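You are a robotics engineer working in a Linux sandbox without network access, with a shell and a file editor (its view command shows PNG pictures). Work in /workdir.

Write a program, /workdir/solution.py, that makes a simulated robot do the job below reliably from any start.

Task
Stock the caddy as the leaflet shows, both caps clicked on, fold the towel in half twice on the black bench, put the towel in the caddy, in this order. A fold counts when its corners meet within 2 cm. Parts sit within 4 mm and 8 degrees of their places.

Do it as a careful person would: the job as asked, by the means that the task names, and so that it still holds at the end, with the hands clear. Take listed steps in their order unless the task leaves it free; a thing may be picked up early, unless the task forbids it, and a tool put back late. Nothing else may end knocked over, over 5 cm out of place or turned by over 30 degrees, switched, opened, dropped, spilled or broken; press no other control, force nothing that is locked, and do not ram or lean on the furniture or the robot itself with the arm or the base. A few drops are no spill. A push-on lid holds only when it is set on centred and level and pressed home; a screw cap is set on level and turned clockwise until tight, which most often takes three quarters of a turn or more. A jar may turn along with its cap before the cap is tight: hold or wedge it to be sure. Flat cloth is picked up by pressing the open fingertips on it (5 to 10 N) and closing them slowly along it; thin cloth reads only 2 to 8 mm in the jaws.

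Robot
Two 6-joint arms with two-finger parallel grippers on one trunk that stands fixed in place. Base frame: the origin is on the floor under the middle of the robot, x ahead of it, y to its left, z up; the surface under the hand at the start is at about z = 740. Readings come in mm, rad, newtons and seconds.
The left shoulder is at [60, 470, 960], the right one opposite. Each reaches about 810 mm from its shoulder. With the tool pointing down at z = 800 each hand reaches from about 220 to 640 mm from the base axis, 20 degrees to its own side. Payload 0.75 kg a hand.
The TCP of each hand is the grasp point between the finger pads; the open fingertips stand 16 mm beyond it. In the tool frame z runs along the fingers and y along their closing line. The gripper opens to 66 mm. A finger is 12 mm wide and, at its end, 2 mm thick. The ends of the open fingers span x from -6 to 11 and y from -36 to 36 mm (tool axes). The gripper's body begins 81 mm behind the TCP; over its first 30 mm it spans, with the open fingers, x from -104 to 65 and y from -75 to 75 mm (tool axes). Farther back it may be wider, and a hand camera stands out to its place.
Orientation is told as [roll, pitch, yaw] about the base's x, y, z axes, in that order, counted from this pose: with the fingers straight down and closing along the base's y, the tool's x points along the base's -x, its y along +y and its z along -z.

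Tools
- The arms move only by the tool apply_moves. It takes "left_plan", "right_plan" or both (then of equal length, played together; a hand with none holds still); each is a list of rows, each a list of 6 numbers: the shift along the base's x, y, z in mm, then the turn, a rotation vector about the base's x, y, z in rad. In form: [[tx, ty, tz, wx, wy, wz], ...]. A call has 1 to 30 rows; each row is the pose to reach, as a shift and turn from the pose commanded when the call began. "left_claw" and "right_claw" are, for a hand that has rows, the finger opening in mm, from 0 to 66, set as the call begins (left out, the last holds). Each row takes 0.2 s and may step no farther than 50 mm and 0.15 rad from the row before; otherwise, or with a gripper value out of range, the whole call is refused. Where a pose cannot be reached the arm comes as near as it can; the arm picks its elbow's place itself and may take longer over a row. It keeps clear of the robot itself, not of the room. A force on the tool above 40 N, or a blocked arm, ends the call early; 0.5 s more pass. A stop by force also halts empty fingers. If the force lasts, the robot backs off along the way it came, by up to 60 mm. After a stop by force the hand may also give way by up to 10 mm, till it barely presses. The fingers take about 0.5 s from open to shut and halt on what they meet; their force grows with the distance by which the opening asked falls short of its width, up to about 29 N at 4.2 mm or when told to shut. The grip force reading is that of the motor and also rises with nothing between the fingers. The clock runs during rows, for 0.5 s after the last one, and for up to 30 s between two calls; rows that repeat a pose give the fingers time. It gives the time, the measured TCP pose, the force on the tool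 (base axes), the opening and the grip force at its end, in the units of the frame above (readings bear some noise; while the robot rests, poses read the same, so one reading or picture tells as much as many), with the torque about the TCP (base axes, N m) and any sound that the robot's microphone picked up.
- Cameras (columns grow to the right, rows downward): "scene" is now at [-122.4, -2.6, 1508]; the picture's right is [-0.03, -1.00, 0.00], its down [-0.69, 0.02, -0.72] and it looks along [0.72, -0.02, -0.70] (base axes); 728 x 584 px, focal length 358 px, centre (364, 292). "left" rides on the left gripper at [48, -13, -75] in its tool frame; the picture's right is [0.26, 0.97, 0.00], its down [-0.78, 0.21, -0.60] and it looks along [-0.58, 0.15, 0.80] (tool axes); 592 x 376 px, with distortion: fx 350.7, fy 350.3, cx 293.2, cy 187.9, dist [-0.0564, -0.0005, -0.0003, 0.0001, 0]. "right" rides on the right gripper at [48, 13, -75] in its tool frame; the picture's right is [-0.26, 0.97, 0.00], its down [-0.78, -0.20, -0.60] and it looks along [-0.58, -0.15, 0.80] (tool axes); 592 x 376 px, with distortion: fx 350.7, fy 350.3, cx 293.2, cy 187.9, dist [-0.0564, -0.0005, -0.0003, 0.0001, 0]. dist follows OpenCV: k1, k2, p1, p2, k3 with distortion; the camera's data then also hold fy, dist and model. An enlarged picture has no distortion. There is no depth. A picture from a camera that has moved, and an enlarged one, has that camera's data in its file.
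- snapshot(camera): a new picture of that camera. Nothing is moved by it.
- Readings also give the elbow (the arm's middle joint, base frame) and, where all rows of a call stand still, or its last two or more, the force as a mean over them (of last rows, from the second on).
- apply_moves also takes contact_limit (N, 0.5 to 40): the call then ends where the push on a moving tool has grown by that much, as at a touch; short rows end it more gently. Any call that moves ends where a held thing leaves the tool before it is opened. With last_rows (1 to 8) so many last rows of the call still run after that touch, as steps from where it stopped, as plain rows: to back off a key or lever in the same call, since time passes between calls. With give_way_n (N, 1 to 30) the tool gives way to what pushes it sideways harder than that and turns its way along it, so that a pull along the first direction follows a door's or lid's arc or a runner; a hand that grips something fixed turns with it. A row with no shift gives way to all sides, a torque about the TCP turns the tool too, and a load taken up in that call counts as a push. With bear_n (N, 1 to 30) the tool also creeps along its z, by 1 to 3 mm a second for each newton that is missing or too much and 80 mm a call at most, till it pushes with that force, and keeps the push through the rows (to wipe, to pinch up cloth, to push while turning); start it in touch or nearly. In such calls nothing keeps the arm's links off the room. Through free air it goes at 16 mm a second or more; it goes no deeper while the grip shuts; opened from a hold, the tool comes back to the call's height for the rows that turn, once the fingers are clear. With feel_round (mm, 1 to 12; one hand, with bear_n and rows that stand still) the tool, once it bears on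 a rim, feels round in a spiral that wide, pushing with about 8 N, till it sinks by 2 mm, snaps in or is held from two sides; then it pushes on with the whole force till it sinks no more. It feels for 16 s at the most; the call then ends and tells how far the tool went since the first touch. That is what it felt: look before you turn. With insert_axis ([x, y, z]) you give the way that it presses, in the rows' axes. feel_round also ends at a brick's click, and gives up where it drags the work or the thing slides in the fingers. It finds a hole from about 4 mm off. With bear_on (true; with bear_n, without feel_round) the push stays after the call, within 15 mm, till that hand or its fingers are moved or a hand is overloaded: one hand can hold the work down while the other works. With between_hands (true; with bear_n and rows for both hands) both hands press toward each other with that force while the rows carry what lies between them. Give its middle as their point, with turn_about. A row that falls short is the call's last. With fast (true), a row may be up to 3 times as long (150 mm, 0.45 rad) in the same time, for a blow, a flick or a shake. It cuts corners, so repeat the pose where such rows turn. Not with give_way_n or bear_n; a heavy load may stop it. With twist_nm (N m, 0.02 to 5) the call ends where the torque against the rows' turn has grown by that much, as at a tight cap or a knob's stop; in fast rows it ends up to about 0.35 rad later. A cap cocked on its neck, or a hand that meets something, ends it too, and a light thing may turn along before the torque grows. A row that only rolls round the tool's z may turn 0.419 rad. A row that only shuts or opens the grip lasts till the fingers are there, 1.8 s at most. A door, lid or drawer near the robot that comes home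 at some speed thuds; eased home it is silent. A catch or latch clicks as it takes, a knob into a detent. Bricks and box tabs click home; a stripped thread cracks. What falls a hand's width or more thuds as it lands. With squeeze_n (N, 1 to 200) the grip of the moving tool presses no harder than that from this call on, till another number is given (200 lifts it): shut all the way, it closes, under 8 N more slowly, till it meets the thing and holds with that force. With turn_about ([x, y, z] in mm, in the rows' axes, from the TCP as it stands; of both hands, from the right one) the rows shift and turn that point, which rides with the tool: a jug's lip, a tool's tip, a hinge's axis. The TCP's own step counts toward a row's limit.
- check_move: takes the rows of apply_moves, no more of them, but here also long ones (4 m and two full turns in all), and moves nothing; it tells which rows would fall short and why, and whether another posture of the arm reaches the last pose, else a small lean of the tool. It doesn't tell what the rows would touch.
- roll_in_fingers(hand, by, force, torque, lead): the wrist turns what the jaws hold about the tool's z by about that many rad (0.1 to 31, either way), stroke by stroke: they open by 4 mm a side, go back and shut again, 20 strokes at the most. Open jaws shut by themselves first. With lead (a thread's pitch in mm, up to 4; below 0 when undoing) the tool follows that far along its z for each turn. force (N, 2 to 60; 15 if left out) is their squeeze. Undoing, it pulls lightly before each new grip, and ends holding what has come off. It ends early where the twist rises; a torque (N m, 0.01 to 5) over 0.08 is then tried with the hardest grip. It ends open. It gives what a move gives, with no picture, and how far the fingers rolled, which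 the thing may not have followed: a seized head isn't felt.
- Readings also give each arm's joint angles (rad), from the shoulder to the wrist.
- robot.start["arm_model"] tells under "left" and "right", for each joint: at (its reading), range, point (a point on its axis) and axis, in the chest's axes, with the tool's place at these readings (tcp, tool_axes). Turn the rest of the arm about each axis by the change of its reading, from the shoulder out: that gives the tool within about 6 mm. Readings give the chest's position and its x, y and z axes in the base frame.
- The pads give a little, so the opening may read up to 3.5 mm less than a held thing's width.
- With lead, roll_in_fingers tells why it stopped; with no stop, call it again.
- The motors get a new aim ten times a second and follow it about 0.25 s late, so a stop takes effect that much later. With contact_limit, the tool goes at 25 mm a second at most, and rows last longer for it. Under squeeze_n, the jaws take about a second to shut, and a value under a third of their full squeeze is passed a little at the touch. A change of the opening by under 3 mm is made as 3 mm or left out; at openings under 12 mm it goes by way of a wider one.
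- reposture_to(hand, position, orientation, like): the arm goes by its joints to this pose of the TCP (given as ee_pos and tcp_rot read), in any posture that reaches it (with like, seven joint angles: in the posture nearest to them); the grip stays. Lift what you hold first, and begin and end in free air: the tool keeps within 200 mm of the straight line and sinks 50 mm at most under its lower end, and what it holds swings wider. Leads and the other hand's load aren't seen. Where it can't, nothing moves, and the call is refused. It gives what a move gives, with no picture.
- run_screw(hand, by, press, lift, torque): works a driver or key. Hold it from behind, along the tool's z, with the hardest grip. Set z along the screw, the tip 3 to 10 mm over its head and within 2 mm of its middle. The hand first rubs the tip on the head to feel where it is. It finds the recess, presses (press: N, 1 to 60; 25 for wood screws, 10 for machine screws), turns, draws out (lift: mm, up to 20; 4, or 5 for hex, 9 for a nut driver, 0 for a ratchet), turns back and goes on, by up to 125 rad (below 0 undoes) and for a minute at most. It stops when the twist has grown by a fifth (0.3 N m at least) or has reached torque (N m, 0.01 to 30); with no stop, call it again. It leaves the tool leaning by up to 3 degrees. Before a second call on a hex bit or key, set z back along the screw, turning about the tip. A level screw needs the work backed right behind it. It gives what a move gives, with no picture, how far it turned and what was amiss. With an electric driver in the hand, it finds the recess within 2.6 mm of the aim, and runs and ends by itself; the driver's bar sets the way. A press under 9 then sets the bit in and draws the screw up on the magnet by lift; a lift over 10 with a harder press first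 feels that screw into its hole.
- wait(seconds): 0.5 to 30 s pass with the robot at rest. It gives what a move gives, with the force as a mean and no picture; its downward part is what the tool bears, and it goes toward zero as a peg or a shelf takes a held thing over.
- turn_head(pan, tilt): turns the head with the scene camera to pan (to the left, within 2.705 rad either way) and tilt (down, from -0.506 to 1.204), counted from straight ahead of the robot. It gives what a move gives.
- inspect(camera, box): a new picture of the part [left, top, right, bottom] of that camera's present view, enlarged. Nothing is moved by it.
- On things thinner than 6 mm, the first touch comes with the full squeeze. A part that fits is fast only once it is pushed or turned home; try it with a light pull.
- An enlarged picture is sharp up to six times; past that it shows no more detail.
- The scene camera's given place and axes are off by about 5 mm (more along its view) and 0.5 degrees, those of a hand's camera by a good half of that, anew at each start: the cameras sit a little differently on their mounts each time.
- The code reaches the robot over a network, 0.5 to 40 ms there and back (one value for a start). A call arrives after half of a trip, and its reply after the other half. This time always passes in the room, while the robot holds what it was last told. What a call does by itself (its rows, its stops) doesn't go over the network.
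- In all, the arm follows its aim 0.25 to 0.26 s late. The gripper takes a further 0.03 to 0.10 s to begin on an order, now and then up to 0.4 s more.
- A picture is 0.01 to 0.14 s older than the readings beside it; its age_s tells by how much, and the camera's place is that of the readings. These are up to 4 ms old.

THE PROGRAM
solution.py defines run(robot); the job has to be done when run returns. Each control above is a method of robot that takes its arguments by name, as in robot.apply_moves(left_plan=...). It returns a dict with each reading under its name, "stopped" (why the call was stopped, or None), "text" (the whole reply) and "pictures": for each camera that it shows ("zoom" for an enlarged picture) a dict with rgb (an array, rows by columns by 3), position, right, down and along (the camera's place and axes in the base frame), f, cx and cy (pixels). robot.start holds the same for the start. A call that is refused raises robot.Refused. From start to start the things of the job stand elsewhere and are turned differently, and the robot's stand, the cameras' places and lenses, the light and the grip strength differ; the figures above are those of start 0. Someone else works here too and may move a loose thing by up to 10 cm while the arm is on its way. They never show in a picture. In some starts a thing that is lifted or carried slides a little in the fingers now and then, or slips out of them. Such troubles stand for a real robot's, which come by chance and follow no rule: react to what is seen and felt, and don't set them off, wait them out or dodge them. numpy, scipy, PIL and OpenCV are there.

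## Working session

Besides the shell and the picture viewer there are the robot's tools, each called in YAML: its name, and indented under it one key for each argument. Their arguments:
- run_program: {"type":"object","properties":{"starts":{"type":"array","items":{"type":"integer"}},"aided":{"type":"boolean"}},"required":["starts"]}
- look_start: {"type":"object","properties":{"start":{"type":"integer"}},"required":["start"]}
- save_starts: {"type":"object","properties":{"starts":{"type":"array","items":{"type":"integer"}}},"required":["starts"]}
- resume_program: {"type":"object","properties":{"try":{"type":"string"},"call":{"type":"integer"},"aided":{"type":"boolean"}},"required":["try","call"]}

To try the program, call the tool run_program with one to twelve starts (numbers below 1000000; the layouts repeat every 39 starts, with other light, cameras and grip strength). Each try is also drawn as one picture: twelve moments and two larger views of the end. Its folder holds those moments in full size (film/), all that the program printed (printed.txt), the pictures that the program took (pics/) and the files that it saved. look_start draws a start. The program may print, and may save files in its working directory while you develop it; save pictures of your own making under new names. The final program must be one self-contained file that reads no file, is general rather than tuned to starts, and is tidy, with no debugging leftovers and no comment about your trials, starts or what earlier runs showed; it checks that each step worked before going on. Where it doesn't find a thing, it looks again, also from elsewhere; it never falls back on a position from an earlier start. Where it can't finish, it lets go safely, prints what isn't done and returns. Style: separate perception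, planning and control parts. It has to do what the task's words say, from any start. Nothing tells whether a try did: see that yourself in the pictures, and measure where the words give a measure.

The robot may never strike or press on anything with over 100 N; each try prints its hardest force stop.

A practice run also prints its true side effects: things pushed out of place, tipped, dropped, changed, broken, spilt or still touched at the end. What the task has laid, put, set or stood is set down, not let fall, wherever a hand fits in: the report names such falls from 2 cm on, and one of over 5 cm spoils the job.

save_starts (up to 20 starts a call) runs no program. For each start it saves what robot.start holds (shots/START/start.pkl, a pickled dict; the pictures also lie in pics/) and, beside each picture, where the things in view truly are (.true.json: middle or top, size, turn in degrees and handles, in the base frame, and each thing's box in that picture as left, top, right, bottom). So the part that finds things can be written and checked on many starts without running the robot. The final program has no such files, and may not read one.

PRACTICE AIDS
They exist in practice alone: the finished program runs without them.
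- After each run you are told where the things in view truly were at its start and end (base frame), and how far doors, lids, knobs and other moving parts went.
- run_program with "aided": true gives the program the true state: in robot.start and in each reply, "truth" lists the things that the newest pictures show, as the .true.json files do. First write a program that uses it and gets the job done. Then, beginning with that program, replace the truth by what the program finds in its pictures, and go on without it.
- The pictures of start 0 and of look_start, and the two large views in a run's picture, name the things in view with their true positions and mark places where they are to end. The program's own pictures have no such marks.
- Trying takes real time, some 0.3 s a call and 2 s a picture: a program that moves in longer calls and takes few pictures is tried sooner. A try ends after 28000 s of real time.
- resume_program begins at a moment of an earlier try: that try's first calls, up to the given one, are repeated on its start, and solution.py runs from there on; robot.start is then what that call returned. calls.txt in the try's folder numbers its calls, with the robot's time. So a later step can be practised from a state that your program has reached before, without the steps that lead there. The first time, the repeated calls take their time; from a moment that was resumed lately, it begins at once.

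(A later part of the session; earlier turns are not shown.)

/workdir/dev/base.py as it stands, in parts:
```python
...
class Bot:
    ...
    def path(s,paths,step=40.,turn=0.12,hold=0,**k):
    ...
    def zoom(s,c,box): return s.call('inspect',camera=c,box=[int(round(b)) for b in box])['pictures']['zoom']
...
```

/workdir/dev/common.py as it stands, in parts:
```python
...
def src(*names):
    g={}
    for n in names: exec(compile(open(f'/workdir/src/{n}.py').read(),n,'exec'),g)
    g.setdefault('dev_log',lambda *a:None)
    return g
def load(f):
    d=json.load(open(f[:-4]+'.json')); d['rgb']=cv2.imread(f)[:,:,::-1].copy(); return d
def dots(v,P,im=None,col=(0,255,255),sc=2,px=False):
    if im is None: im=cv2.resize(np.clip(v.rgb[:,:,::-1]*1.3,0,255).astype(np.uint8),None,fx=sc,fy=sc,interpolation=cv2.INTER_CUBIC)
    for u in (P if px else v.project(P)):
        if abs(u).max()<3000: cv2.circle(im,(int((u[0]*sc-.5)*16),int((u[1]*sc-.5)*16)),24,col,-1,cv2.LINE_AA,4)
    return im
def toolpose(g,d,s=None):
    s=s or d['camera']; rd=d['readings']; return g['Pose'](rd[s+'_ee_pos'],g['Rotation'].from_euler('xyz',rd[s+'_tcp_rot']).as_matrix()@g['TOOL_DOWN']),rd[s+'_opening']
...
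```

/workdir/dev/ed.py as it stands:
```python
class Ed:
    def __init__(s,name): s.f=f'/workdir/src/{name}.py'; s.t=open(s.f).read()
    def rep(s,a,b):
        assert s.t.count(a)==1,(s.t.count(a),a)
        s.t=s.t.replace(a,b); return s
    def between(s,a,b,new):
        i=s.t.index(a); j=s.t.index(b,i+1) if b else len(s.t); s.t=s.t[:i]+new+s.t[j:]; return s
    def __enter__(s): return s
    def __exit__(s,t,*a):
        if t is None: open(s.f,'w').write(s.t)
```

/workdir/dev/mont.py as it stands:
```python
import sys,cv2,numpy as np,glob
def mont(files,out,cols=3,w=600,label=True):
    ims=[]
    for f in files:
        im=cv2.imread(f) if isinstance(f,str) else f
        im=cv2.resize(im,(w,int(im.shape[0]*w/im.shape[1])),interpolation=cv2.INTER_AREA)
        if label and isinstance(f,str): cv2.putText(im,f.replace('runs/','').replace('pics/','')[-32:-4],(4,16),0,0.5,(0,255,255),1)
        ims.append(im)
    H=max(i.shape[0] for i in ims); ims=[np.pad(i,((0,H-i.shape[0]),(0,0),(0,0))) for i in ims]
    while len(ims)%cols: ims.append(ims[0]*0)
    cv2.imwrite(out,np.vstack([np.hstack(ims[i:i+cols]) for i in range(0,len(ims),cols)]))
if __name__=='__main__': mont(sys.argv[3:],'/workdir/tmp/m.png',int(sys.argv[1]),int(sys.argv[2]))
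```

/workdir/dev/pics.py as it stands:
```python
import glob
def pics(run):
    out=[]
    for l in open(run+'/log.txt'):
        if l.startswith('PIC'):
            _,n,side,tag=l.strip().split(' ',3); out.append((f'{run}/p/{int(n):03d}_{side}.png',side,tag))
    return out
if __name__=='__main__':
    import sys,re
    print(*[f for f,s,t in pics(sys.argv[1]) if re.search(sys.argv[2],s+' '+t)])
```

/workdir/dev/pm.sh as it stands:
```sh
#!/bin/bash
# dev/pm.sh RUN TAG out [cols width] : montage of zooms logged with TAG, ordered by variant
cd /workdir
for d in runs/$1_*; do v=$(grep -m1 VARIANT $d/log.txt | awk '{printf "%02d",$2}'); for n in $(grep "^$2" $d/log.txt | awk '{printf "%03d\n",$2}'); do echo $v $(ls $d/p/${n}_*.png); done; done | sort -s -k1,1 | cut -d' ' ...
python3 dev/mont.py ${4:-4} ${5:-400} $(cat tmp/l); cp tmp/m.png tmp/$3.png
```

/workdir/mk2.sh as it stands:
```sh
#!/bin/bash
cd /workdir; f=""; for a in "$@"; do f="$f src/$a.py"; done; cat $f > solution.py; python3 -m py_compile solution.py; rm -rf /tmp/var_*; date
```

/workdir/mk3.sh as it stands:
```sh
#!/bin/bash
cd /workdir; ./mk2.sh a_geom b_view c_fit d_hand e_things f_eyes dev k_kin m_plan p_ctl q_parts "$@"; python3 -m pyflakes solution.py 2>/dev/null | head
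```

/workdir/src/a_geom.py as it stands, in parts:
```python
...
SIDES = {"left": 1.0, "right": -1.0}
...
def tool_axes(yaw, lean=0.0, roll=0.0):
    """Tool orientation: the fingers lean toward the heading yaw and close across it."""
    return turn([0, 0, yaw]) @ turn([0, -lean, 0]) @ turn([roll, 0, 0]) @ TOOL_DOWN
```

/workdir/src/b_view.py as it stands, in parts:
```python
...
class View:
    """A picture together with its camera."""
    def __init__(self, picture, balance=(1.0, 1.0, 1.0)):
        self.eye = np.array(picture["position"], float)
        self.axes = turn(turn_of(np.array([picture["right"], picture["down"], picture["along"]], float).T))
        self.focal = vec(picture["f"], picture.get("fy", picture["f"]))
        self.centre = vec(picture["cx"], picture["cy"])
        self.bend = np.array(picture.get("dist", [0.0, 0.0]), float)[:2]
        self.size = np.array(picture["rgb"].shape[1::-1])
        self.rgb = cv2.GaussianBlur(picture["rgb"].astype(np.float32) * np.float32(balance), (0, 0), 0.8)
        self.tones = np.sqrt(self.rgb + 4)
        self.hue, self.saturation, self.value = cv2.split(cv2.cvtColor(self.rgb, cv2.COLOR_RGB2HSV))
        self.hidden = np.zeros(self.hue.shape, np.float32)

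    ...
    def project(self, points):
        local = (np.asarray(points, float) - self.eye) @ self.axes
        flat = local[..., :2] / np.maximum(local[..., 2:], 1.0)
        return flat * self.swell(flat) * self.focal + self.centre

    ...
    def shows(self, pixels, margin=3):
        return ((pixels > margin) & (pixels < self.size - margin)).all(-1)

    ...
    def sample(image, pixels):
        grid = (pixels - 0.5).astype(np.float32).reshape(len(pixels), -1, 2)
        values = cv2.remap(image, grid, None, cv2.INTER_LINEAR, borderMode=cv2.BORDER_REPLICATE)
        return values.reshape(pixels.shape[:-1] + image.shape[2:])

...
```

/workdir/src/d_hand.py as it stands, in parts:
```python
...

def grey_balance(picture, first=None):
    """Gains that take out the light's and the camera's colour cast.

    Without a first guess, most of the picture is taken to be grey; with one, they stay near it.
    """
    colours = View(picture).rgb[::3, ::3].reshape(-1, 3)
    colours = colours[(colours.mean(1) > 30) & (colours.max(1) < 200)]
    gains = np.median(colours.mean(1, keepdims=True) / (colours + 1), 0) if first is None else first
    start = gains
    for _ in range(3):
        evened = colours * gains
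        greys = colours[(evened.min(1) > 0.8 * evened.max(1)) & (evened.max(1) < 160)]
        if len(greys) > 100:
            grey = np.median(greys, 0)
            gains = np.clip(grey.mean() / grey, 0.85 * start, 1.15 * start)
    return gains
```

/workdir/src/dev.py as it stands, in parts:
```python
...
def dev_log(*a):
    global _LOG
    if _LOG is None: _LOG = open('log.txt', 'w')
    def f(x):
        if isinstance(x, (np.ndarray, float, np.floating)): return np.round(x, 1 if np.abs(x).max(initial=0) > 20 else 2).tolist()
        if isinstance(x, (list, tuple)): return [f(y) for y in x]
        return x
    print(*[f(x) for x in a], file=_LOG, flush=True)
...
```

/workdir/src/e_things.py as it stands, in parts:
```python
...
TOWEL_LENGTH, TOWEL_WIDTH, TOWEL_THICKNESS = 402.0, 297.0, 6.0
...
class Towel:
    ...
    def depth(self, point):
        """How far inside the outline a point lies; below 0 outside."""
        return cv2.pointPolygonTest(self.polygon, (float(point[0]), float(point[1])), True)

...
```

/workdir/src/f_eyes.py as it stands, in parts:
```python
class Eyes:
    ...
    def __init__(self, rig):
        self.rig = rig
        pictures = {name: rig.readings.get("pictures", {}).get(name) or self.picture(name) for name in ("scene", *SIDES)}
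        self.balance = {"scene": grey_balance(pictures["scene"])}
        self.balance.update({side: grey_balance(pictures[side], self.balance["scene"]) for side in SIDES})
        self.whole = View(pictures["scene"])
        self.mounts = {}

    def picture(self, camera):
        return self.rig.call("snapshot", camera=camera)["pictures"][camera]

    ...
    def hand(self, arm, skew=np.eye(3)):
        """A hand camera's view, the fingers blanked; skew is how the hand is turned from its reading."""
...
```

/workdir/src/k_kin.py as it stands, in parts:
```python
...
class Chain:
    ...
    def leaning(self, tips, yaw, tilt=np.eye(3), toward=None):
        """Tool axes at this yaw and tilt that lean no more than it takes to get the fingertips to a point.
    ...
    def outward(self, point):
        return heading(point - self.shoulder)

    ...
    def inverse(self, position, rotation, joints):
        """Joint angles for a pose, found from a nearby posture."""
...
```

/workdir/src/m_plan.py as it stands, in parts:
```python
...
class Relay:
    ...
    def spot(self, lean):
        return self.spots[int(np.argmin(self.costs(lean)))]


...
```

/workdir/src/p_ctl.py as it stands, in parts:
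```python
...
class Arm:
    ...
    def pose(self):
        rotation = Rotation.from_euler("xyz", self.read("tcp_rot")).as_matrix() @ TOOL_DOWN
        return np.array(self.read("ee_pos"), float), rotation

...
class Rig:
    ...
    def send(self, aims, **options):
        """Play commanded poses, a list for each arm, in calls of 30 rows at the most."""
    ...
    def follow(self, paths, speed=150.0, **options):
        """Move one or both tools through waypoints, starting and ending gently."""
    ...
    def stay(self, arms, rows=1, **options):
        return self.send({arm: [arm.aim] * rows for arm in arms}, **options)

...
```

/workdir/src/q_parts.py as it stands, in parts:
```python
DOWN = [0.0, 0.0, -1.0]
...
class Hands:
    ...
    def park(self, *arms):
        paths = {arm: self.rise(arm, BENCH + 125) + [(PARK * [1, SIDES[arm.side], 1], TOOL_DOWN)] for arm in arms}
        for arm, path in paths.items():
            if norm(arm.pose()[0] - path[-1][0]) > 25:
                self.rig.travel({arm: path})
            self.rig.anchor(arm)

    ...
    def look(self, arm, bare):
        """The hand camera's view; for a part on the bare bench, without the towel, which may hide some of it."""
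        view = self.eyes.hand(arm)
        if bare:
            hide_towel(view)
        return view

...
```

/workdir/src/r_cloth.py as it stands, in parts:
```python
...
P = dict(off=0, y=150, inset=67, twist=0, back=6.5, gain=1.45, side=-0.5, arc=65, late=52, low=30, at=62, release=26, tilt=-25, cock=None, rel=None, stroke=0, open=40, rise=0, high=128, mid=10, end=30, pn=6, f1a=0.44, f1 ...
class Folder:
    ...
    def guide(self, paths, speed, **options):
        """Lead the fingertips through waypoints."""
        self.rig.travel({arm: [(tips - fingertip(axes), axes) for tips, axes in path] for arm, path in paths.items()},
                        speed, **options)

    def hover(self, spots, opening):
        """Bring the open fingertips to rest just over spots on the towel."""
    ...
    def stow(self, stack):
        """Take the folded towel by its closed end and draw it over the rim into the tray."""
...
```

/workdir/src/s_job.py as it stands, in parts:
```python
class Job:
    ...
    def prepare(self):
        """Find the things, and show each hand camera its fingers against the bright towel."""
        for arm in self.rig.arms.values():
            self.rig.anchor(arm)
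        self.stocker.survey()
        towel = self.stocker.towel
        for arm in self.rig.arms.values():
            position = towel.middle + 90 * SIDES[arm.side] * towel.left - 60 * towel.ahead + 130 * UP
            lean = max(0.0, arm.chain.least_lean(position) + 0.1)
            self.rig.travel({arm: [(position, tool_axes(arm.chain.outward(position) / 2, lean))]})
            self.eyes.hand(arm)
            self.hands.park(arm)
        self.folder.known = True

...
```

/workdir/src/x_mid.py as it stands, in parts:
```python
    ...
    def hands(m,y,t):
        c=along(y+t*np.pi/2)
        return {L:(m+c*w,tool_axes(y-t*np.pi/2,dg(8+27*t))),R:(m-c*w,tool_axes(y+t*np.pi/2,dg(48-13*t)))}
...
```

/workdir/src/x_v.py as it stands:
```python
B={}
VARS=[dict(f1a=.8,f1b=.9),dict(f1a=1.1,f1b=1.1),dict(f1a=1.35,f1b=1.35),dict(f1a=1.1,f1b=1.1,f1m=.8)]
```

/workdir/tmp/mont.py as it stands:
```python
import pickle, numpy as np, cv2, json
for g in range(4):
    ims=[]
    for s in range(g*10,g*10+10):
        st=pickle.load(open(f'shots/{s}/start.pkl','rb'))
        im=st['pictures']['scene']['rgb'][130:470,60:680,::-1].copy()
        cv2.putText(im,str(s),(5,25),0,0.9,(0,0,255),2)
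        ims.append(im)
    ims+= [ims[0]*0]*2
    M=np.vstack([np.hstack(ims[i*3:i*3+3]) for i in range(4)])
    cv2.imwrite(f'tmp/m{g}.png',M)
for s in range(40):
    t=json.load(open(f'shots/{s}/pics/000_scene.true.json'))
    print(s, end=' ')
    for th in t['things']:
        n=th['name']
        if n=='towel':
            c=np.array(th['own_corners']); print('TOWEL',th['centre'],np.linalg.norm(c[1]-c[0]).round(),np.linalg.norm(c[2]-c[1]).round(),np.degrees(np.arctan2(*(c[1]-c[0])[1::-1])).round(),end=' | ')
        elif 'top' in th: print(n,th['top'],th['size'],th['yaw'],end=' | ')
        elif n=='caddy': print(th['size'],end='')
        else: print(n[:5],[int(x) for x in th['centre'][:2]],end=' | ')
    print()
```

View /workdir/tmp/m.png

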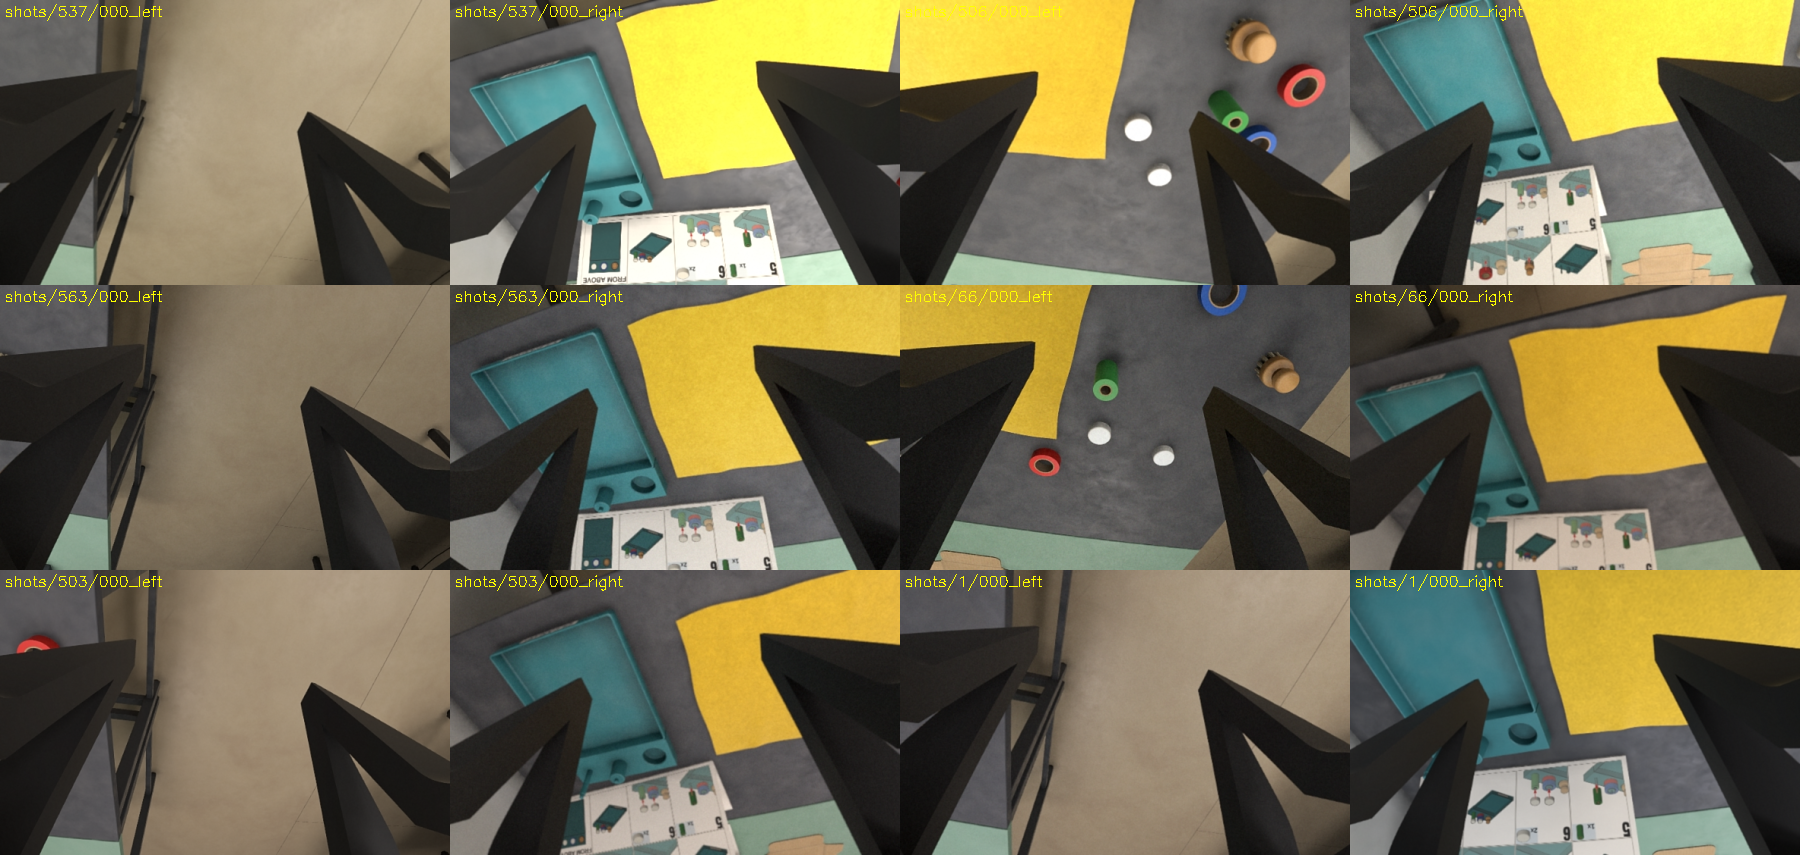

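```bash
cd /workdir; cat > tmp/e3.py <<'E'
import sys; sys.path.insert(0,'dev')
from ed import Ed
with Ed('b_view') as e:
    e.rep("""        self.rgb = cv2.GaussianBlur(picture["rgb"].astype(np.float32) * np.float32(balance), (0, 0), 0.8)
""","""        evened = np.minimum(picture["rgb"] * np.float32(balance), np.float32(255 * min(balance)))
        self.rgb = cv2.GaussianBlur(evened, (0, 0), 0.8)
""")
with Ed('d_hand') as e:
    e.between("def grey_balance(picture, first=None):",None,'''def grey_balance(colours):
    """Gains that take a camera's colour cast out of these colours, most of which are greys."""
    gains = np.median((colours.mean(1, keepdims=True) + 1) / (colours + 1), 0)
    for _ in range(3):
        evened = colours * gains
        greys = colours[(evened.min(1) > 0.8 * evened.max(1)) & (evened.min(1) > 30) & (evened.max(1) < 190)]
        if len(greys) > 20:
            grey = np.median(greys, 0)
            gains = grey.mean() / grey
    return gains


''')
with Ed('f_eyes') as e:
    e.between("""        pictures = {name:""","""    def picture(self, camera):""","""        self.whole = View(self.picture("scene"))
        self.balance = {side: np.ones(3) for side in SIDES}
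        self.balance["scene"] = grey_balance(self.whole.rgb[::3, ::3].reshape(-1, 3))
        self.mounts = {}

    def calibrate(self, arm, bare):
        \"\"\"Learn a hand camera's colour cast from bare spots of the bench.\"\"\"
        view = self.hand(arm)
        pixels = view.project(bare)
        pixels = pixels[view.shows(pixels) & (view.sample(view.hidden, pixels[:, None])[:, 0] == 0)]
        if len(pixels) > 20:
            self.balance[arm.side] = self.balance[arm.side] * grey_balance(view.sample(view.rgb, pixels[:, None])[:, 0])
        dev_log("balance", arm.side, len(pixels), self.balance[arm.side])  # dev

""")
with Ed('s_job') as e:
    e.rep("""        towel = self.stocker.towel
        for arm""","""        towel, caddy = self.stocker.towel, self.stocker.caddy
        bare = [spot for spot in towel.middle + grid(300, 400, 0, step=10.0)
                if -120 < towel.depth(spot) < -25 and spot[0] > towel.middle[0] - 100 and caddy.inverse()(spot)[1] > 135]
        for arm""")
    e.rep("""            self.eyes.hand(arm)
""","""            self.eyes.calibrate(arm, bare)
""")
E
python3 tmp/e3.py; cat > tmp/col2.py <<'E'
import sys; sys.path.insert(0,'/workdir/dev')
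from common import *
g=src('a_geom','b_view','c_fit','d_hand','e_things')
Pose,at_height,turn,UP,grid=[g[k] for k in 'Pose at_height turn UP grid'.split()]
ims=[]
for run in sorted(glob.glob('runs/045_*'))+sorted(glob.glob('runs/044_*')):
    z=sorted(glob.glob(run+'/p/*zoom.png'))[0]; d=load(z); st=int(run.split('start')[1])
    S=pickle.load(open(f'shots/{st}/start.pkl','rb')); b=g['grey_balance'](g['View'](S['pictures']['scene']).rgb[::3,::3].reshape(-1,3))
    v=g['View'](d,b); towel=g['Towel'](v); t=[t for t in d['truth'] if t['name']=='caddy' and 'top' in t][0]
    caddy=Pose(at_height(t['top'],740),turn(np.radians(t['yaw']+90)*UP))
    bare=[spot for spot in towel.middle + grid(300, 400, 0, step=10.0) if -120 < towel.depth(spot) < -25 and spot[0] > towel.middle[0] - 100 and caddy.inverse()(spot)[1] > 135]
    out=[st,g['grey_balance'](v.sample(v.rgb,v.project(bare)[:,None])[:,0])]
    for side in('left','right'):
        f=sorted(glob.glob(run+f'/p/*_{side}.png'))[0]; d=load(f); v=g['View'](d); g['hide_fingers'](v,*toolpose(g,d))
        px=v.project(bare); px=px[v.shows(px)&(v.sample(v.hidden,px[:,None])[:,0]==0)]
        b=g['grey_balance'](v.sample(v.rgb,px[:,None])[:,0]); w=g['View'](d,b); m=(w.saturation>.45)&(w.value>120)&(w.hue<70)
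        out+=[len(px),b,round(float(np.median(w.hue[m])),1)]
        if len(ims)<8: ims.append(dots(v,px,px=True))
    print(*out)
mont(ims,'tmp/m.png',4,450)
E
python3 tmp/col2.py
```

```text
0 [1.01 1.01 0.98] 421 [0.99 1.01 1.  ] 45.4 350 [0.99 1.01 1.01] 45.7
15 [1.01 1.01 0.98] 441 [0.98 0.99 1.03] 45.9 367 [0.94 1.01 1.06] 46.3
23 [1.01 1.   0.99] 421 [1.01 0.99 1.  ] 44.8 373 [1.02 1.   0.98] 46.0
26 [1.02 1.   0.98] 375 [1.06 1.01 0.94] 44.7 344 [1.07 1.02 0.92] 44.8
27 [1.01 1.   0.99] 433 [1.04 1.   0.96] 45.3 367 [1.03 1.01 0.97] 45.6
29 [1.03 1.01 0.96] 423 [1.01 1.   0.98] 45.4 365 [1.01 1.01 0.98] 45.3
3 [1.01 1.   0.99] 425 [0.99 1.   1.01] 45.9 382 [1.   1.01 0.98] 46.0
30 [1.01 1.   0.98] 425 [1.01 1.01 0.98] 45.1 374 [1.   1.01 0.99] 46.0
33 [1.03 1.01 0.96] 420 [1.11 0.99 0.92] 45.7 376 [0.99 1.02 0.99] 46.5
34 [1.03 1.02 0.95] 423 [1.03 1.   0.97] 45.2 368 [1.03 1.   0.98] 45.6
37 [1.01 1.01 0.98] 427 [1.   1.02 0.97] 46.0 361 [0.97 1.02 1.01] 45.7
38 [1.02 1.   0.98] 417 [0.94 1.02 1.05] 45.9 345 [1.01 1.   0.99] 45.6
10 [1.02 1.01 0.97] 436 [1.05 1.01 0.95] 45.1 375 [1.01 1.01 0.98] 45.5
11 [1.01 1.   0.99] 423 [1.01 1.02 0.98] 45.7 349 [0.94 1.02 1.04] 46.0
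14 [1.01 1.01 0.98] 440 [1.   1.02 0.98] 45.7 380 [1.02 1.   0.98] 45.6
16 [1.01 1.   0.99] 402 [1.02 0.99 0.99] 45.4 352 [1.04 0.98 0.98] 44.5
18 [1.01 1.   0.98] 417 [0.96 1.01 1.03] 48.9 366 [1.01 1.   0.99] 46.8
19 [1.01 1.01 0.98] 414 [1.04 1.   0.96] 45.2 358 [1.01 1.   0.99] 45.6
20 [1.02 1.01 0.97] 439 [1.01 1.01 0.98] 46.4 397 [1.02 1.01 0.98] 46.1
21 [1.02 1.01 0.97] 433 [0.98 1.   1.03] 45.5 380 [0.96 0.98 1.06] 46.0
22 [1.01 1.   0.99] 384 [1.04 0.98 0.98] 44.8 357 [1.01 0.98 1.01] 44.1
24 [1.02 1.01 0.97] 436 [0.99 1.01 1.  ] 46.1 351 [0.97 1.   1.02] 45.9
25 [1.02 1.01 0.97] 435 [1.01 1.01 0.99] 45.6 359 [1.05 1.   0.95] 45.2
28 [1.03 1.01 0.96] 432 [0.96 1.03 1.01] 45.6 367 [1.05 1.01 0.94] 45.8
```

```bash
cd /workdir; grep -h "RES\|^towel\|pressed" runs/049_start9/log.txt | cut -c1-300; dev/pm.sh 049 PIC1 f1 4 450; grep -h "^RES op" runs/04[3-9]_*/log.txt | awk 'NF==4{print $3; print $4}' | sort -n | awk '{printf "%d\n",$1+0.5}' | uniq -c
```

```text
RES 1.1 1.1
towel [449.8, -19.7, 746.0] 409.5 308.8 0.98 corners [294.7, 182.4] [303.5, -215.5] [594.8, -219.8] [586.5, 176.2] true [[294.0, 196.0, 743.0], [305.0, -206.0, 743.0], [602.0, -208.0, 743.0], [591.0, 194.0, 743.0]]
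towel [449.8, -19.4, 746.0] 409.9 308.6 0.98 corners [294.8, 182.1] [302.9, -214.9] [597.1, -218.5] [587.4, 174.9] true [[294.0, 196.0, 743.0], [305.0, -206.0, 743.0], [602.0, -208.0, 743.0], [591.0, 194.0, 743.0]]
RES sh -3.4 -3.1
pressed [2.11, -0.96, -3.9] [0.75, 0.94, -3.9]
RES op 6.1 4.2
towel [440.9, 142.0, 752.0] 401.5 154.4 0.46 corners [365.5, 337.0] [365.5, -57.5] [515.4, -55.4] [503.9, 332.3] true [[497.0, 364.0, 743.0], [483.0, -27.0, 743.0], [506.0, -44.0, 763.0], [510.0, 354.0, 746.0]]
RES is 402 154
RES F1 [13.0, -10.0] [23.0, -17.0]
towel [440.9, 142.1, 752.0] 401.7 154.4 0.46 corners [365.5, 337.0] [367.2, -58.6] [514.3, -56.9] [502.9, 333.6] true [[497.0, 364.0, 743.0], [483.0, -27.0, 743.0], [506.0, -44.0, 763.0], [510.0, 354.0, 746.0]]
pressed [0.48, 1.07, -6.01]
RES op 6.8
RES mv 19.0 -11.0 sl [0.0, 0.0] pe [0.0, 1.0] le [-2.0, -0.0]
towel [442.3, 60.7, 764.0] 203.4 159.0 0.23 corners [367.9, 155.8] [357.7, -36.5] [516.6, -43.8] [523.4, 147.0] true [[499.0, -20.0, 762.0], [510.0, -13.0, 743.0], [508.0, -27.0, 746.0], [509.0, -31.0, 757.0]]
RES is 203 159
RES 2 18 [[-11.0, -7.0], [-2.0, -14.0], [-1.0, -18.0]]
towel [442.3, 60.7, 764.0] 203.4 159.0 0.23 corners [368.4, 155.8] [357.7, -36.5] [516.6, -43.8] [523.4, 147.0] true [[499.0, -20.0, 762.0], [510.0, -13.0, 743.0], [508.0, -27.0, 746.0], [509.0, -31.0, 757.0]]
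towel [441.8, 56.8, 764.0] 209.0 148.1 0.22 corners [387.4, 165.6] [362.5, -34.3] [496.8, -48.7] [520.5, 135.3] true [[397.0, 167.0, 762.0], [390.0, 165.0, 743.0], [394.0, 179.0, 746.0], [392.0, 181.0, 757.0]]
RES W 16 [[-7.0, -2.0], [-4.0, -14.0], [-2.0, -16.0]]
RES is 209 148
towel [440.2, 58.9, 764.0] 208.8 148.9 0.22 corners [387.4, 165.6] [354.3, -22.3] [498.1, -48.8] [520.5, 135.3] true [[397.0, 167.0, 762.0], [390.0, 165.0, 743.0], [394.0, 179.0, 746.0], [392.0, 181.0, 757.0]]
pressed [-0.7, -0.68, -10.96]
RES op 9.9
towel [341.5, -400.3, 764.0] 221.1 157.2 0.22 corners [256.9, -319.3] [293.4, -508.3] [419.9, -475.9] [398.8, -291.1] true [[257.0, -315.0, 766.0], [256.0, -311.0, 747.0], [253.0, -307.0, 752.0], [251.0, -303.0, 761.0]]
RES is 221 157
RES 3 13 [[-1.0, 4.0], [3.0, -4.0], [5.0, -8.0]]
      2 0
      1 1
      2 3
    225 4
     75 5
     52 6
      8 7
      1 9
      2 11
```

View /workdir/tmp/m.png

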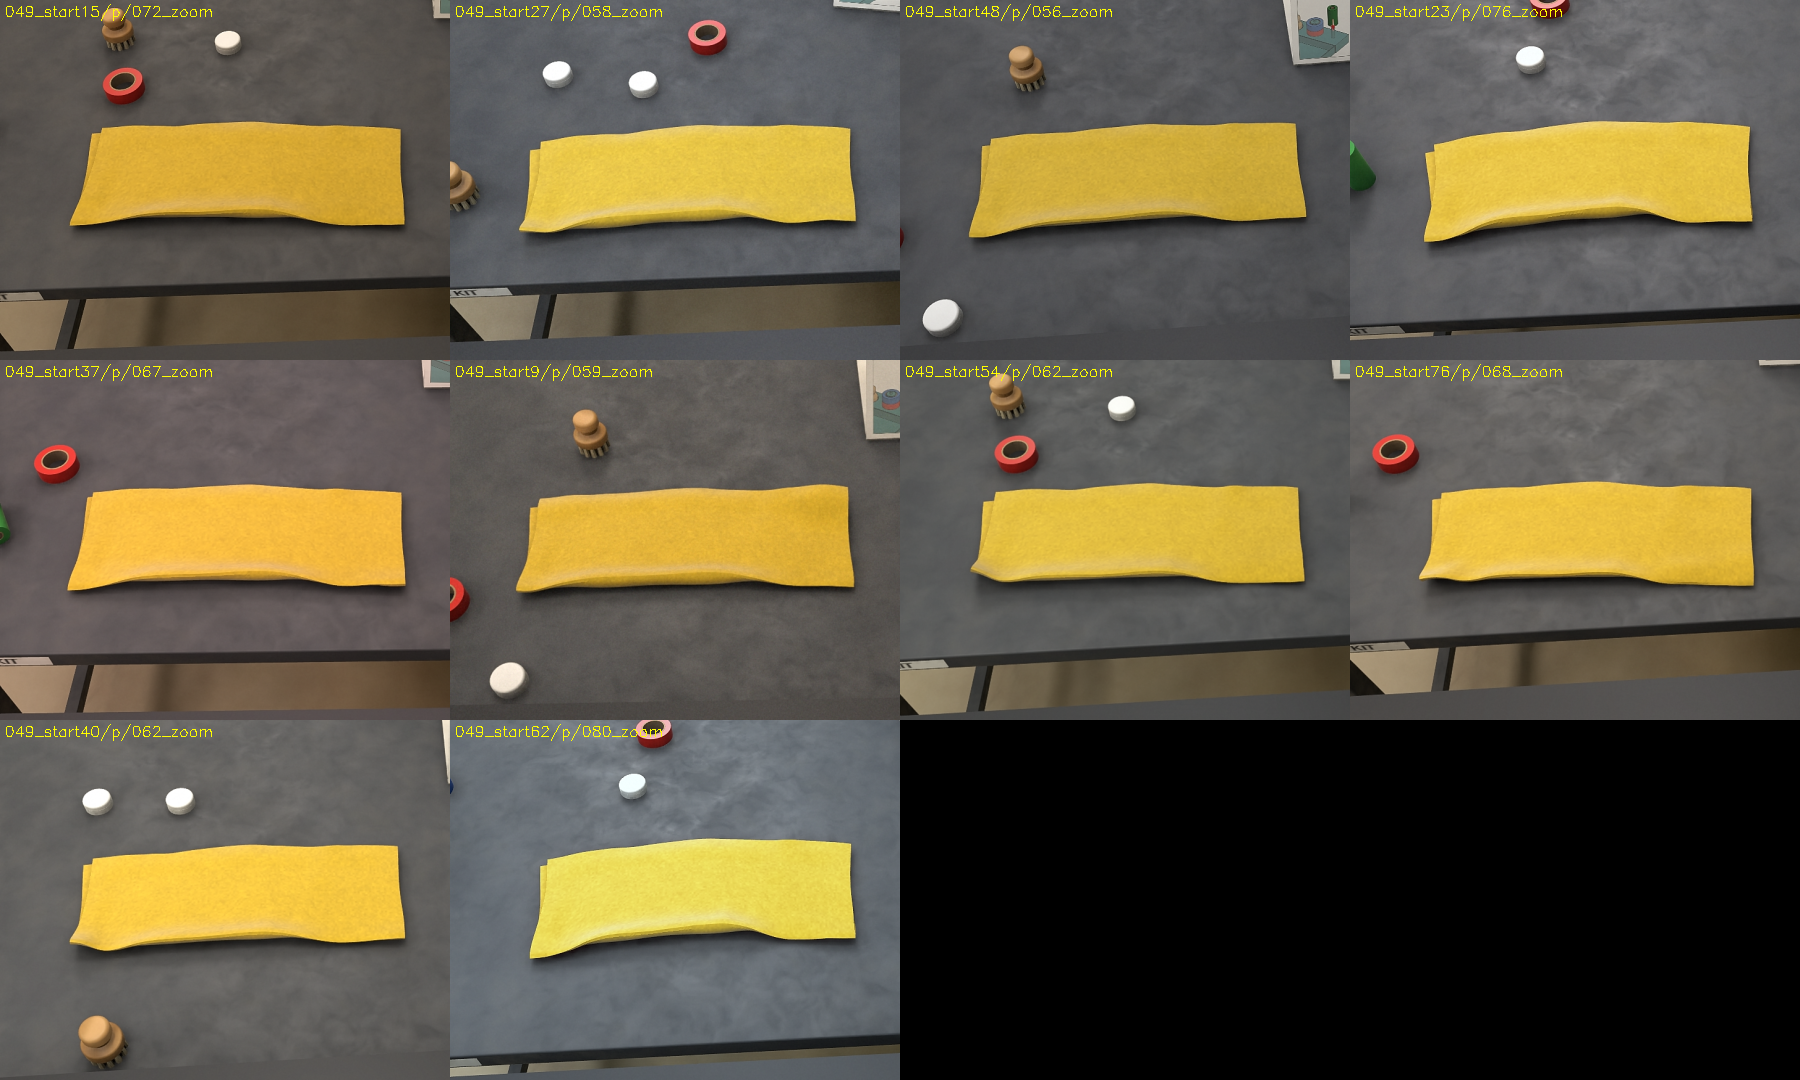

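```bash
cd /workdir; cat src/k_kin.py | sed -n 50,83p; cat > tmp/e4.py <<'E'
import sys; sys.path.insert(0,'dev')
from ed import Ed
with Ed('r_cloth') as e:
    e.rep("f1a=0.44, f1b=0.57","f1a=0.75, f1b=0.85")
    e.rep("""    def fold_lengthwise(self, towel):""",'''    def rub(self, spots, shift, angle=0.0):
        """Press the open fingertips on spots of the towel, and slide or turn it under them."""
        pressing = {"bear_n": P["pn"], "insert_axis": DOWN}
        self.hover(spots, 60)
        self.guide({arm: [spot] for arm, spot in spots.items()}, 60)
        self.rig.stay(list(spots), 5, **pressing)
        shares = np.linspace(0, 0.5, 17 if angle else 6)[1:]
        for _ in range(2):
            self.rig.send({arm: [(arm.aim[0] + share * shift, turn(share * angle * UP) @ arm.aim[1]) for share in shares]
                           for arm in spots}, **pressing)
        self.rig.follow({arm: [(arm.pose()[0] + 40 * UP, arm.pose()[1])] for arm in spots})
        self.hands.park(*spots)

    def smooth(self, towel):
        """Draw a pleat out of the open towel, by one half of it."""
        if TOWEL_LENGTH - towel.length > TOWEL_WIDTH - towel.width:
            way, size, whole, asides = towel.left, towel.length, TOWEL_LENGTH, {self.rig.left: 0}
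        else:
            way, size, whole = towel.ahead * (1 if towel.middle[0] < 440 else -1), towel.width, TOWEL_WIDTH
            asides = {arm: 135 * SIDES[arm.side] for arm in self.rig.arms.values()}
        shift, spots = min(whole + 22 - size, 120) * way, {}
        for arm, aside in asides.items():
            tips = at_height(arm.offset(towel.middle + (size / 2 - 45) * way + aside * towel.left), towel.top)
            spots[arm] = tips, max((arm.chain.leaning(at, 0.0) for at in (tips, tips + shift)), key=lambda axes: axes[2, 2])
        self.rub(spots, shift)

    def fold_lengthwise(self, towel):''')
    e.between("""        arm, pressing = self.rig.left, {""","""    def stow(self, stack):""","""        arm = self.rig.left
        tips = at_height(arm.offset(stack.middle), stack.top)
        self.rub({arm: (tips, tool_axes(arm.chain.outward(tips) - angle / 2))}, np.zeros(3), angle)

""")
    e.rep("""        if folds == 0:
            self.fold_lengthwise(towel)
""","""        if folds == 0 and self.smoothings < 3 and (towel.length < TOWEL_LENGTH - 15 or towel.width < TOWEL_WIDTH - 10):
            self.smoothings += 1
            self.smooth(towel)
        elif folds == 0:
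            self.fold_lengthwise(towel)
""")
    e.rep("self.folds = self.misses = 0","self.folds = self.misses = self.smoothings = 0")
E
python3 tmp/e4.py; echo 'B={}
VARS=[{}]' > src/x_v.py; ./mk3.sh r_cloth x_v s_job x_k; rm -rf /tmp/var_k; sed -n 55,66p runs/049_start1/calls.txt | cut -c1-120; grep -h "^towel" runs/04[45]_*/log.txt | awk '$7>0.7{print $5,$6,$7}' | sort -n -k2 | head -8;  grep -h "^towel" runs/048_*/log.txt | cut -c1-100
```

```text
        """TCP, tool axes and Jacobian at these joint angles."""
        rot, shift, points, axes = np.eye(3), np.zeros(3), [], []
        for point, axis, angle in zip(self.points, self.axes, joints - self.home):
            points.append(rot @ point + shift)
            axes.append(rot @ axis)
            step = turn(axis * angle)
            shift = shift + rot @ (point - step @ point)
            rot = rot @ step
        tcp, axes = rot @ self.tcp + shift, np.array(axes)
        return tcp, rot @ self.tool, np.vstack([np.cross(axes, tcp - np.array(points)).T, axes.T])

    def inverse(self, position, rotation, joints):
        """Joint angles for a pose, found from a nearby posture."""
        joints = np.array(joints, float)
        outward = position - self.hand_length * rotation[:, 2] - self.shoulder
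        position = position - outward * max(0.0, 1 - 0.992 * self.length / norm(outward))
        for _ in range(25):
            tcp, axes, jacobian = self.forward(joints)
            error = np.r_[position - tcp, 200 * turn_of(rotation @ axes.T)]
            if np.abs(error).max() < 0.03:
                break
            jacobian[3:] *= 200
            step = np.linalg.solve(jacobian.T @ jacobian + 25 * np.eye(6), jacobian.T @ error)
            joints = np.clip(joints + step * min(1.0, 0.4 / np.abs(step).max()), *self.limits.T)
        return joints

    def trailing(self, position):
        """Per joint: its sag under gravity, and half the width of its friction band."""
        radius = norm((position - self.shoulder)[:2])
        sag = vec(0, 1.5 + 0.036 * radius, 9.5, 0, 1.5, 0)
        band = vec(4.5, 0.5 + 0.024 * radius, 8.5, 2.5, 2.0, 4.0)
        return sag / 1000, band / 1000


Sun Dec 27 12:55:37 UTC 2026
55 90.4 s apply_moves
56 91.2 s reposture_to
57 96.1 s apply_moves
58 96.9 s reposture_to
59 96.9 s inspect
60 96.9 s inspect
61 97.1 s inspect
62 97.1 s inspect
63 102.3 s apply_moves
64 103.2 s apply_moves
65 104.0 s apply_moves
66 104.0 s snapshot
406.9 272.3 0.85
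403.8 302.3 0.95
399.3 303.0 0.94
406.4 306.6 0.97
413.4 307.0 0.97
415.2 307.6 0.98
412.5 308.7 0.98
409.1 308.8 0.98
towel [410.9, -25.2, 746.0] 410.6 267.0 0.84 corners [285.3, 183.2] [280.0, -215.7] [527.1, -219.2] 
towel [424.7, 137.9, 752.0] 405.1 151.8 0.47 corners [344.9, 332.9] [358.0, -65.0] [488.1, -61.9] [4
```

resume_program:
  try: "049_start1"
  call: 59
  aided: true

```text
start 1: the program ran to its end; ended at 187 s after 68 calls; force stops 0; side effects: caddy towel is still touched; picture: runs/054_start1/film.png
truly, at the start (base frame, mm): round brush middle [244.0, 275.0, 768.0], turned 168.0 degrees; red tape roll middle [540.0, 407.0, 749.0], turned -113.0 degrees; blue tape roll middle [335.0, 242.0, 749.0], turned -109.0 degrees; waste bag roll middle [310.0, 405.0, 770.0], turned 28.0 degrees; peg cap middle [614.0, 235.0, 748.0], turned -56.0 degrees; peg cap middle [620.0, 350.0, 748.0], turned 21.0 degrees; towel middle [419.0, -24.0, 743.0], its own corners [[274.0, 190.0, 743.0], [261.0, -212.0, 743.0], [557.0, -231.0, 743.0], [571.0, 170.0, 743.0]], 100% lying open; black bench top [514.0, -30.0, 740.0], turned 0.0 degrees; caddy top [360.0, -375.0, 744.0], turned -90.0 degrees; caddy middle [398.0, -375.0, 790.0], turned -90.0 degrees
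truly, at the end (base frame, mm): round brush middle [244.0, 275.0, 768.0], turned 168.0 degrees; red tape roll middle [407.0, 513.0, 749.0], turned -115.0 degrees; blue tape roll middle [464.0, 516.0, 749.0], turned -109.0 degrees; waste bag roll middle [345.0, 513.0, 770.0], turned 29.0 degrees; peg cap middle [614.0, 235.0, 748.0], turned -56.0 degrees; peg cap middle [620.0, 350.0, 748.0], turned 21.0 degrees; towel middle [354.0, -433.0, 840.0], its own corners [[427.0, -282.0, 747.0], [314.0, -437.0, 910.0], [268.0, -512.0, 896.0], [437.0, -302.0, 752.0]], 28% lying open; black bench top [514.0, -30.0, 740.0], turned 0.0 degrees; caddy top [360.0, -375.0, 744.0], turned -90.0 degrees; caddy middle [398.0, -375.0, 790.0], turned -90.0 degrees; leaflet middle [713.0, -358.0, 873.0], turned -93.0 degrees
Setback: the towel measures 589 by 195 mm
Setback: the towel's edge is not where it should be
```

```bash
cd /workdir; grep -h "RES\|^towel\|pressed\|balance" runs/050_*/log.txt | cut -c1-300
```

```text
grep: runs/050_*/log.txt: No such file or directory
```

```bash
cd /workdir; cut -c1-260 runs/054_start1/log.txt | sed -n 20,100p; python3 dev/mont.py 4 450 $(ls runs/054_start1/p/*.png | tail -16)
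```

```text
 # 20 121.6 apply L [514.1, 104.8, 777.4] F [0.6, -0.9, -5.3] op 59.7 R [504.6, -163.0, 774.8] F [12.2, 8.6, -5.0] op 60.6  
settled 2 [1.05, 1.45]
 # 21 122.5 apply L [513.9, 103.6, 764.2] F [-6.1, 6.3, 3.5] op 59.7 R [502.5, -164.5, 761.8] F [-8.1, -5.5, 3.2] op 60.6  
 # 22 124.1 apply L [516.3, 101.2, 761.8] F [-6.9, 6.7, 9.1] op 59.7 R [504.9, -163.2, 759.4] F [-8.2, -6.7, 9.5] op 60.3 {'bear_n': 6, 'insert_axis': [0.0, 0.0, -1.0]} 
 # 23 125.6 apply L [537.3, 94.7, 761.7] F [-9.8, 7.5, 8.1] op 59.7 R [526.9, -159.7, 759.7] F [-12.5, -6.1, 8.7] op 60.6 {'bear_n': 6, 'insert_axis': [0.0, 0.0, -1.0]} 
 # 24 127.1 apply L [562.1, 92.3, 761.6] F [-11.7, 7.5, 9.5] op 59.7 R [551.5, -159.3, 759.3] F [-14.4, -6.9, 8.5] op 60.6 {'bear_n': 6, 'insert_axis': [0.0, 0.0, -1.0]} 
 # 25 128.4 apply L [563.1, 101.0, 790.1] F [0.8, -1.0, -4.5] op 59.7 R [552.5, -167.4, 788.6] F [-0.5, 0.6, -4.9] op 60.6  
 # 26 132.4 apply L [339.3, 487.4, 1024.1] F [3.2, -1.4, -0.9] op 59.7  
 # 27 133.1 repos L [337.8, 481.1, 1030.9] F [-0.1, 1.7, -4.6] op 59.7 {'hand': 'left'} 
 # 28 136.8 apply R [340.8, -487.0, 1025.9] F [7.7, -0.8, 1.9] op 60.6  
 # 29 137.5 repos R [337.0, -480.8, 1030.7] F [2.0, -0.8, -3.8] op 60.6 {'hand': 'right'} 
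towel [436.6, -25.8, 746.0] 406.8 305.5 0.96 corners [289.1, 178.8] [287.8, -216.9] [574.9, -226.2] [575.8, 157.8] true [[290.0, 181.0, 743.0], [292.0, -214.0, 743.0], [583.0, -223.0, 743.0], [580.0, 164.0, 743.0]]
RES is 407 305
track [352.2, -378.0, 740.0] yaw 0.0 tilt 0.1 q 0.92 1.0 538 true [360.0, -375.0, 744.0] -90.0
towel [436.6, -25.8, 746.0] 406.8 305.5 0.96 corners [289.1, 178.8] [287.8, -216.9] [576.2, -225.5] [575.8, 157.8] true [[290.0, 181.0, 743.0], [292.0, -214.0, 743.0], [583.0, -223.0, 743.0], [580.0, 164.0, 743.0]]
 # 35 143.1 apply L [289.5, 149.4, 776.2] F [0.1, -1.0, 2.8] op 39.9 R [291.3, -180.2, 777.2] F [2.2, 0.9, 3.3] op 40.5 {'left_claw': 40.0, 'right_claw': 40.0} 
settled 0 [0.83, 1.85]
edge left [287.0, 152.0, 746.0] d 2.94
edge right [287.3, -183.6, 746.0] d 2.35
RES sh -2.9 -2.3
 # 38 145.7 apply L [429.8, 155.9, 773.0] F [-6.0, 3.3, 3.0] op 53.7 R [434.7, -208.5, 775.1] F [-2.9, -1.6, 3.3] op 54.6 {'left_claw': 54.0, 'right_claw': 54.0} 
 # 39 146.4 apply L [431.8, 152.4, 775.5] F [-6.4, 5.5, 0.0] op 53.7 R [436.0, -207.4, 774.1] F [-3.2, -3.4, 1.6] op 54.6  
settled 1 [0.65, 1.93]
edge left [432.9, 168.6, 746.0] d -1.93
edge right [435.4, -220.7, 746.0] d -4.92
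 # 42 147.4 apply L [431.4, 150.8, 772.6] F [-6.4, 5.0, 3.8] op 53.7 R [436.1, -202.2, 772.4] F [-7.9, -6.1, 2.3] op 54.6  
settled 1 [0.76, 0.63]
 # 43 148.3 apply L [432.3, 148.3, 763.6] F [-6.0, 5.7, 2.7] op 53.7 R [436.7, -202.0, 763.5] F [-7.5, -6.0, 2.1] op 54.6  
 # 44 149.9 apply L [434.5, 146.3, 759.9] F [-5.7, 4.8, 9.1] op 53.7 R [439.2, -200.0, 759.7] F [-7.8, -6.0, 9.0] op 54.3 {'bear_n': 5, 'insert_axis': [0.0, 0.0, -1.0]} 
pressed [3.14, -3.85, -3.1] [2.9, 2.18, -3.3]
 # 45 155.6 apply L [436.9, 143.7, 760.0] F [-2.4, 3.5, 8.1] op 4.8 R [442.3, -197.6, 759.8] F [-3.3, -2.6, 7.8] op 14.7 {'squeeze_n': 6, 'bear_n': 5, 'insert_axis': [0.0, 0.0, -1.0], 'left_claw': 0.0, 'right_claw': 0.0} 
 # 46 157.0 apply L [436.9, 143.7, 760.0] F [-2.8, 2.8, 8.0] op 3.6 R [442.3, -197.8, 759.9] F [-4.1, -3.0, 8.3] op 8.4 {'left_claw': 0.0, 'right_claw': 0.0, 'squeeze_n': 200, 'bear_n': 5, 'insert_axis': [0.0, 0.0, -1.0]} 
 # 47 158.3 apply L [433.5, 147.2, 777.2] F [-0.4, 0.7, -3.9] op 3.6 R [439.9, -199.2, 779.1] F [-0.9, 0.0, -4.8] op 6.9  
RES op 3.6 6.9
 # 48 159.0 repos L [438.4, 143.1, 784.0] F [1.4, -1.0, -4.2] op 3.6 {'hand': 'left'} 
 # 49 159.7 repos R [444.1, -196.3, 783.6] F [-0.1, 1.2, -5.7] op 6.9 {'hand': 'right'} 
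 # 50 163.7 apply L [517.0, 330.4, 904.3] F [7.1, -5.2, -3.1] op 3.9 R [512.3, -24.4, 900.2] F [-8.6, -11.8, -0.2] op 4.5  
 # 51 167.3 apply L [365.2, 331.2, 761.0] F [3.0, -1.9, 5.1] op 3.9 R [364.6, -26.8, 761.3] F [1.0, 2.0, 4.5] op 4.5  
 # 52 168.4 apply R [364.5, -26.7, 761.4] F [1.0, 3.6, 5.4] op 23.7 {'right_claw': 24.0} 
 # 53 170.1 apply R [322.8, -60.6, 792.8] F [3.4, 17.8, -5.4] op 24.6  
 # 54 171.5 apply R [319.7, -52.5, 829.1] F [2.1, 6.9, -7.5] op 59.4 {'right_claw': 60.0} 
 # 55 172.6 apply L [362.4, 331.1, 759.4] F [1.4, -1.6, 1.3] op 24.0 {'left_claw': 24.0} 
 # 56 174.3 apply L [329.5, 379.4, 784.6] F [1.3, -3.8, -6.6] op 24.0  
 # 57 175.7 apply L [329.4, 380.9, 819.8] F [0.4, -0.8, -6.3] op 60.0 {'left_claw': 60.0} 
 # 58 181.0 apply L [339.9, 480.4, 1030.5] F [-5.7, -0.2, -4.2] op 60.0  
 # 59 186.2 apply R [339.6, -479.3, 1029.1] F [-6.8, 1.8, -5.0] op 59.4  
towel [417.1, -555.5, 752.0] 589.1 195.1 0.38 corners [292.5, -288.7] [575.7, -803.9] [596.6, -799.1] [417.3, -284.9] true [[427.0, -282.0, 747.0], [310.0, -437.0, 911.0], [263.0, -529.0, 899.0], [437.0, -302.0, 752.0]]
RES is 589 195
RES FAIL 61 the towel measures 589 by 195 mm
PICF 63
track [352.1, -378.0, 740.0] yaw 0.1 tilt 0.1 q 0.87 0.98 538 true [360.0, -375.0, 744.0] -90.0
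towel [419.3, -554.8, 752.0] 589.2 191.0 0.38 corners [292.5, -288.8] [575.7, -804.0] [594.8, -804.4] [416.0, -284.6] true [[427.0, -282.0, 747.0], [306.0, -437.0, 913.0], [264.0, -518.0, 898.0], [437.0, -302.0, 752.0]]
RES FAIL 66 the towel's edge is not where it should be
PICF 68
```

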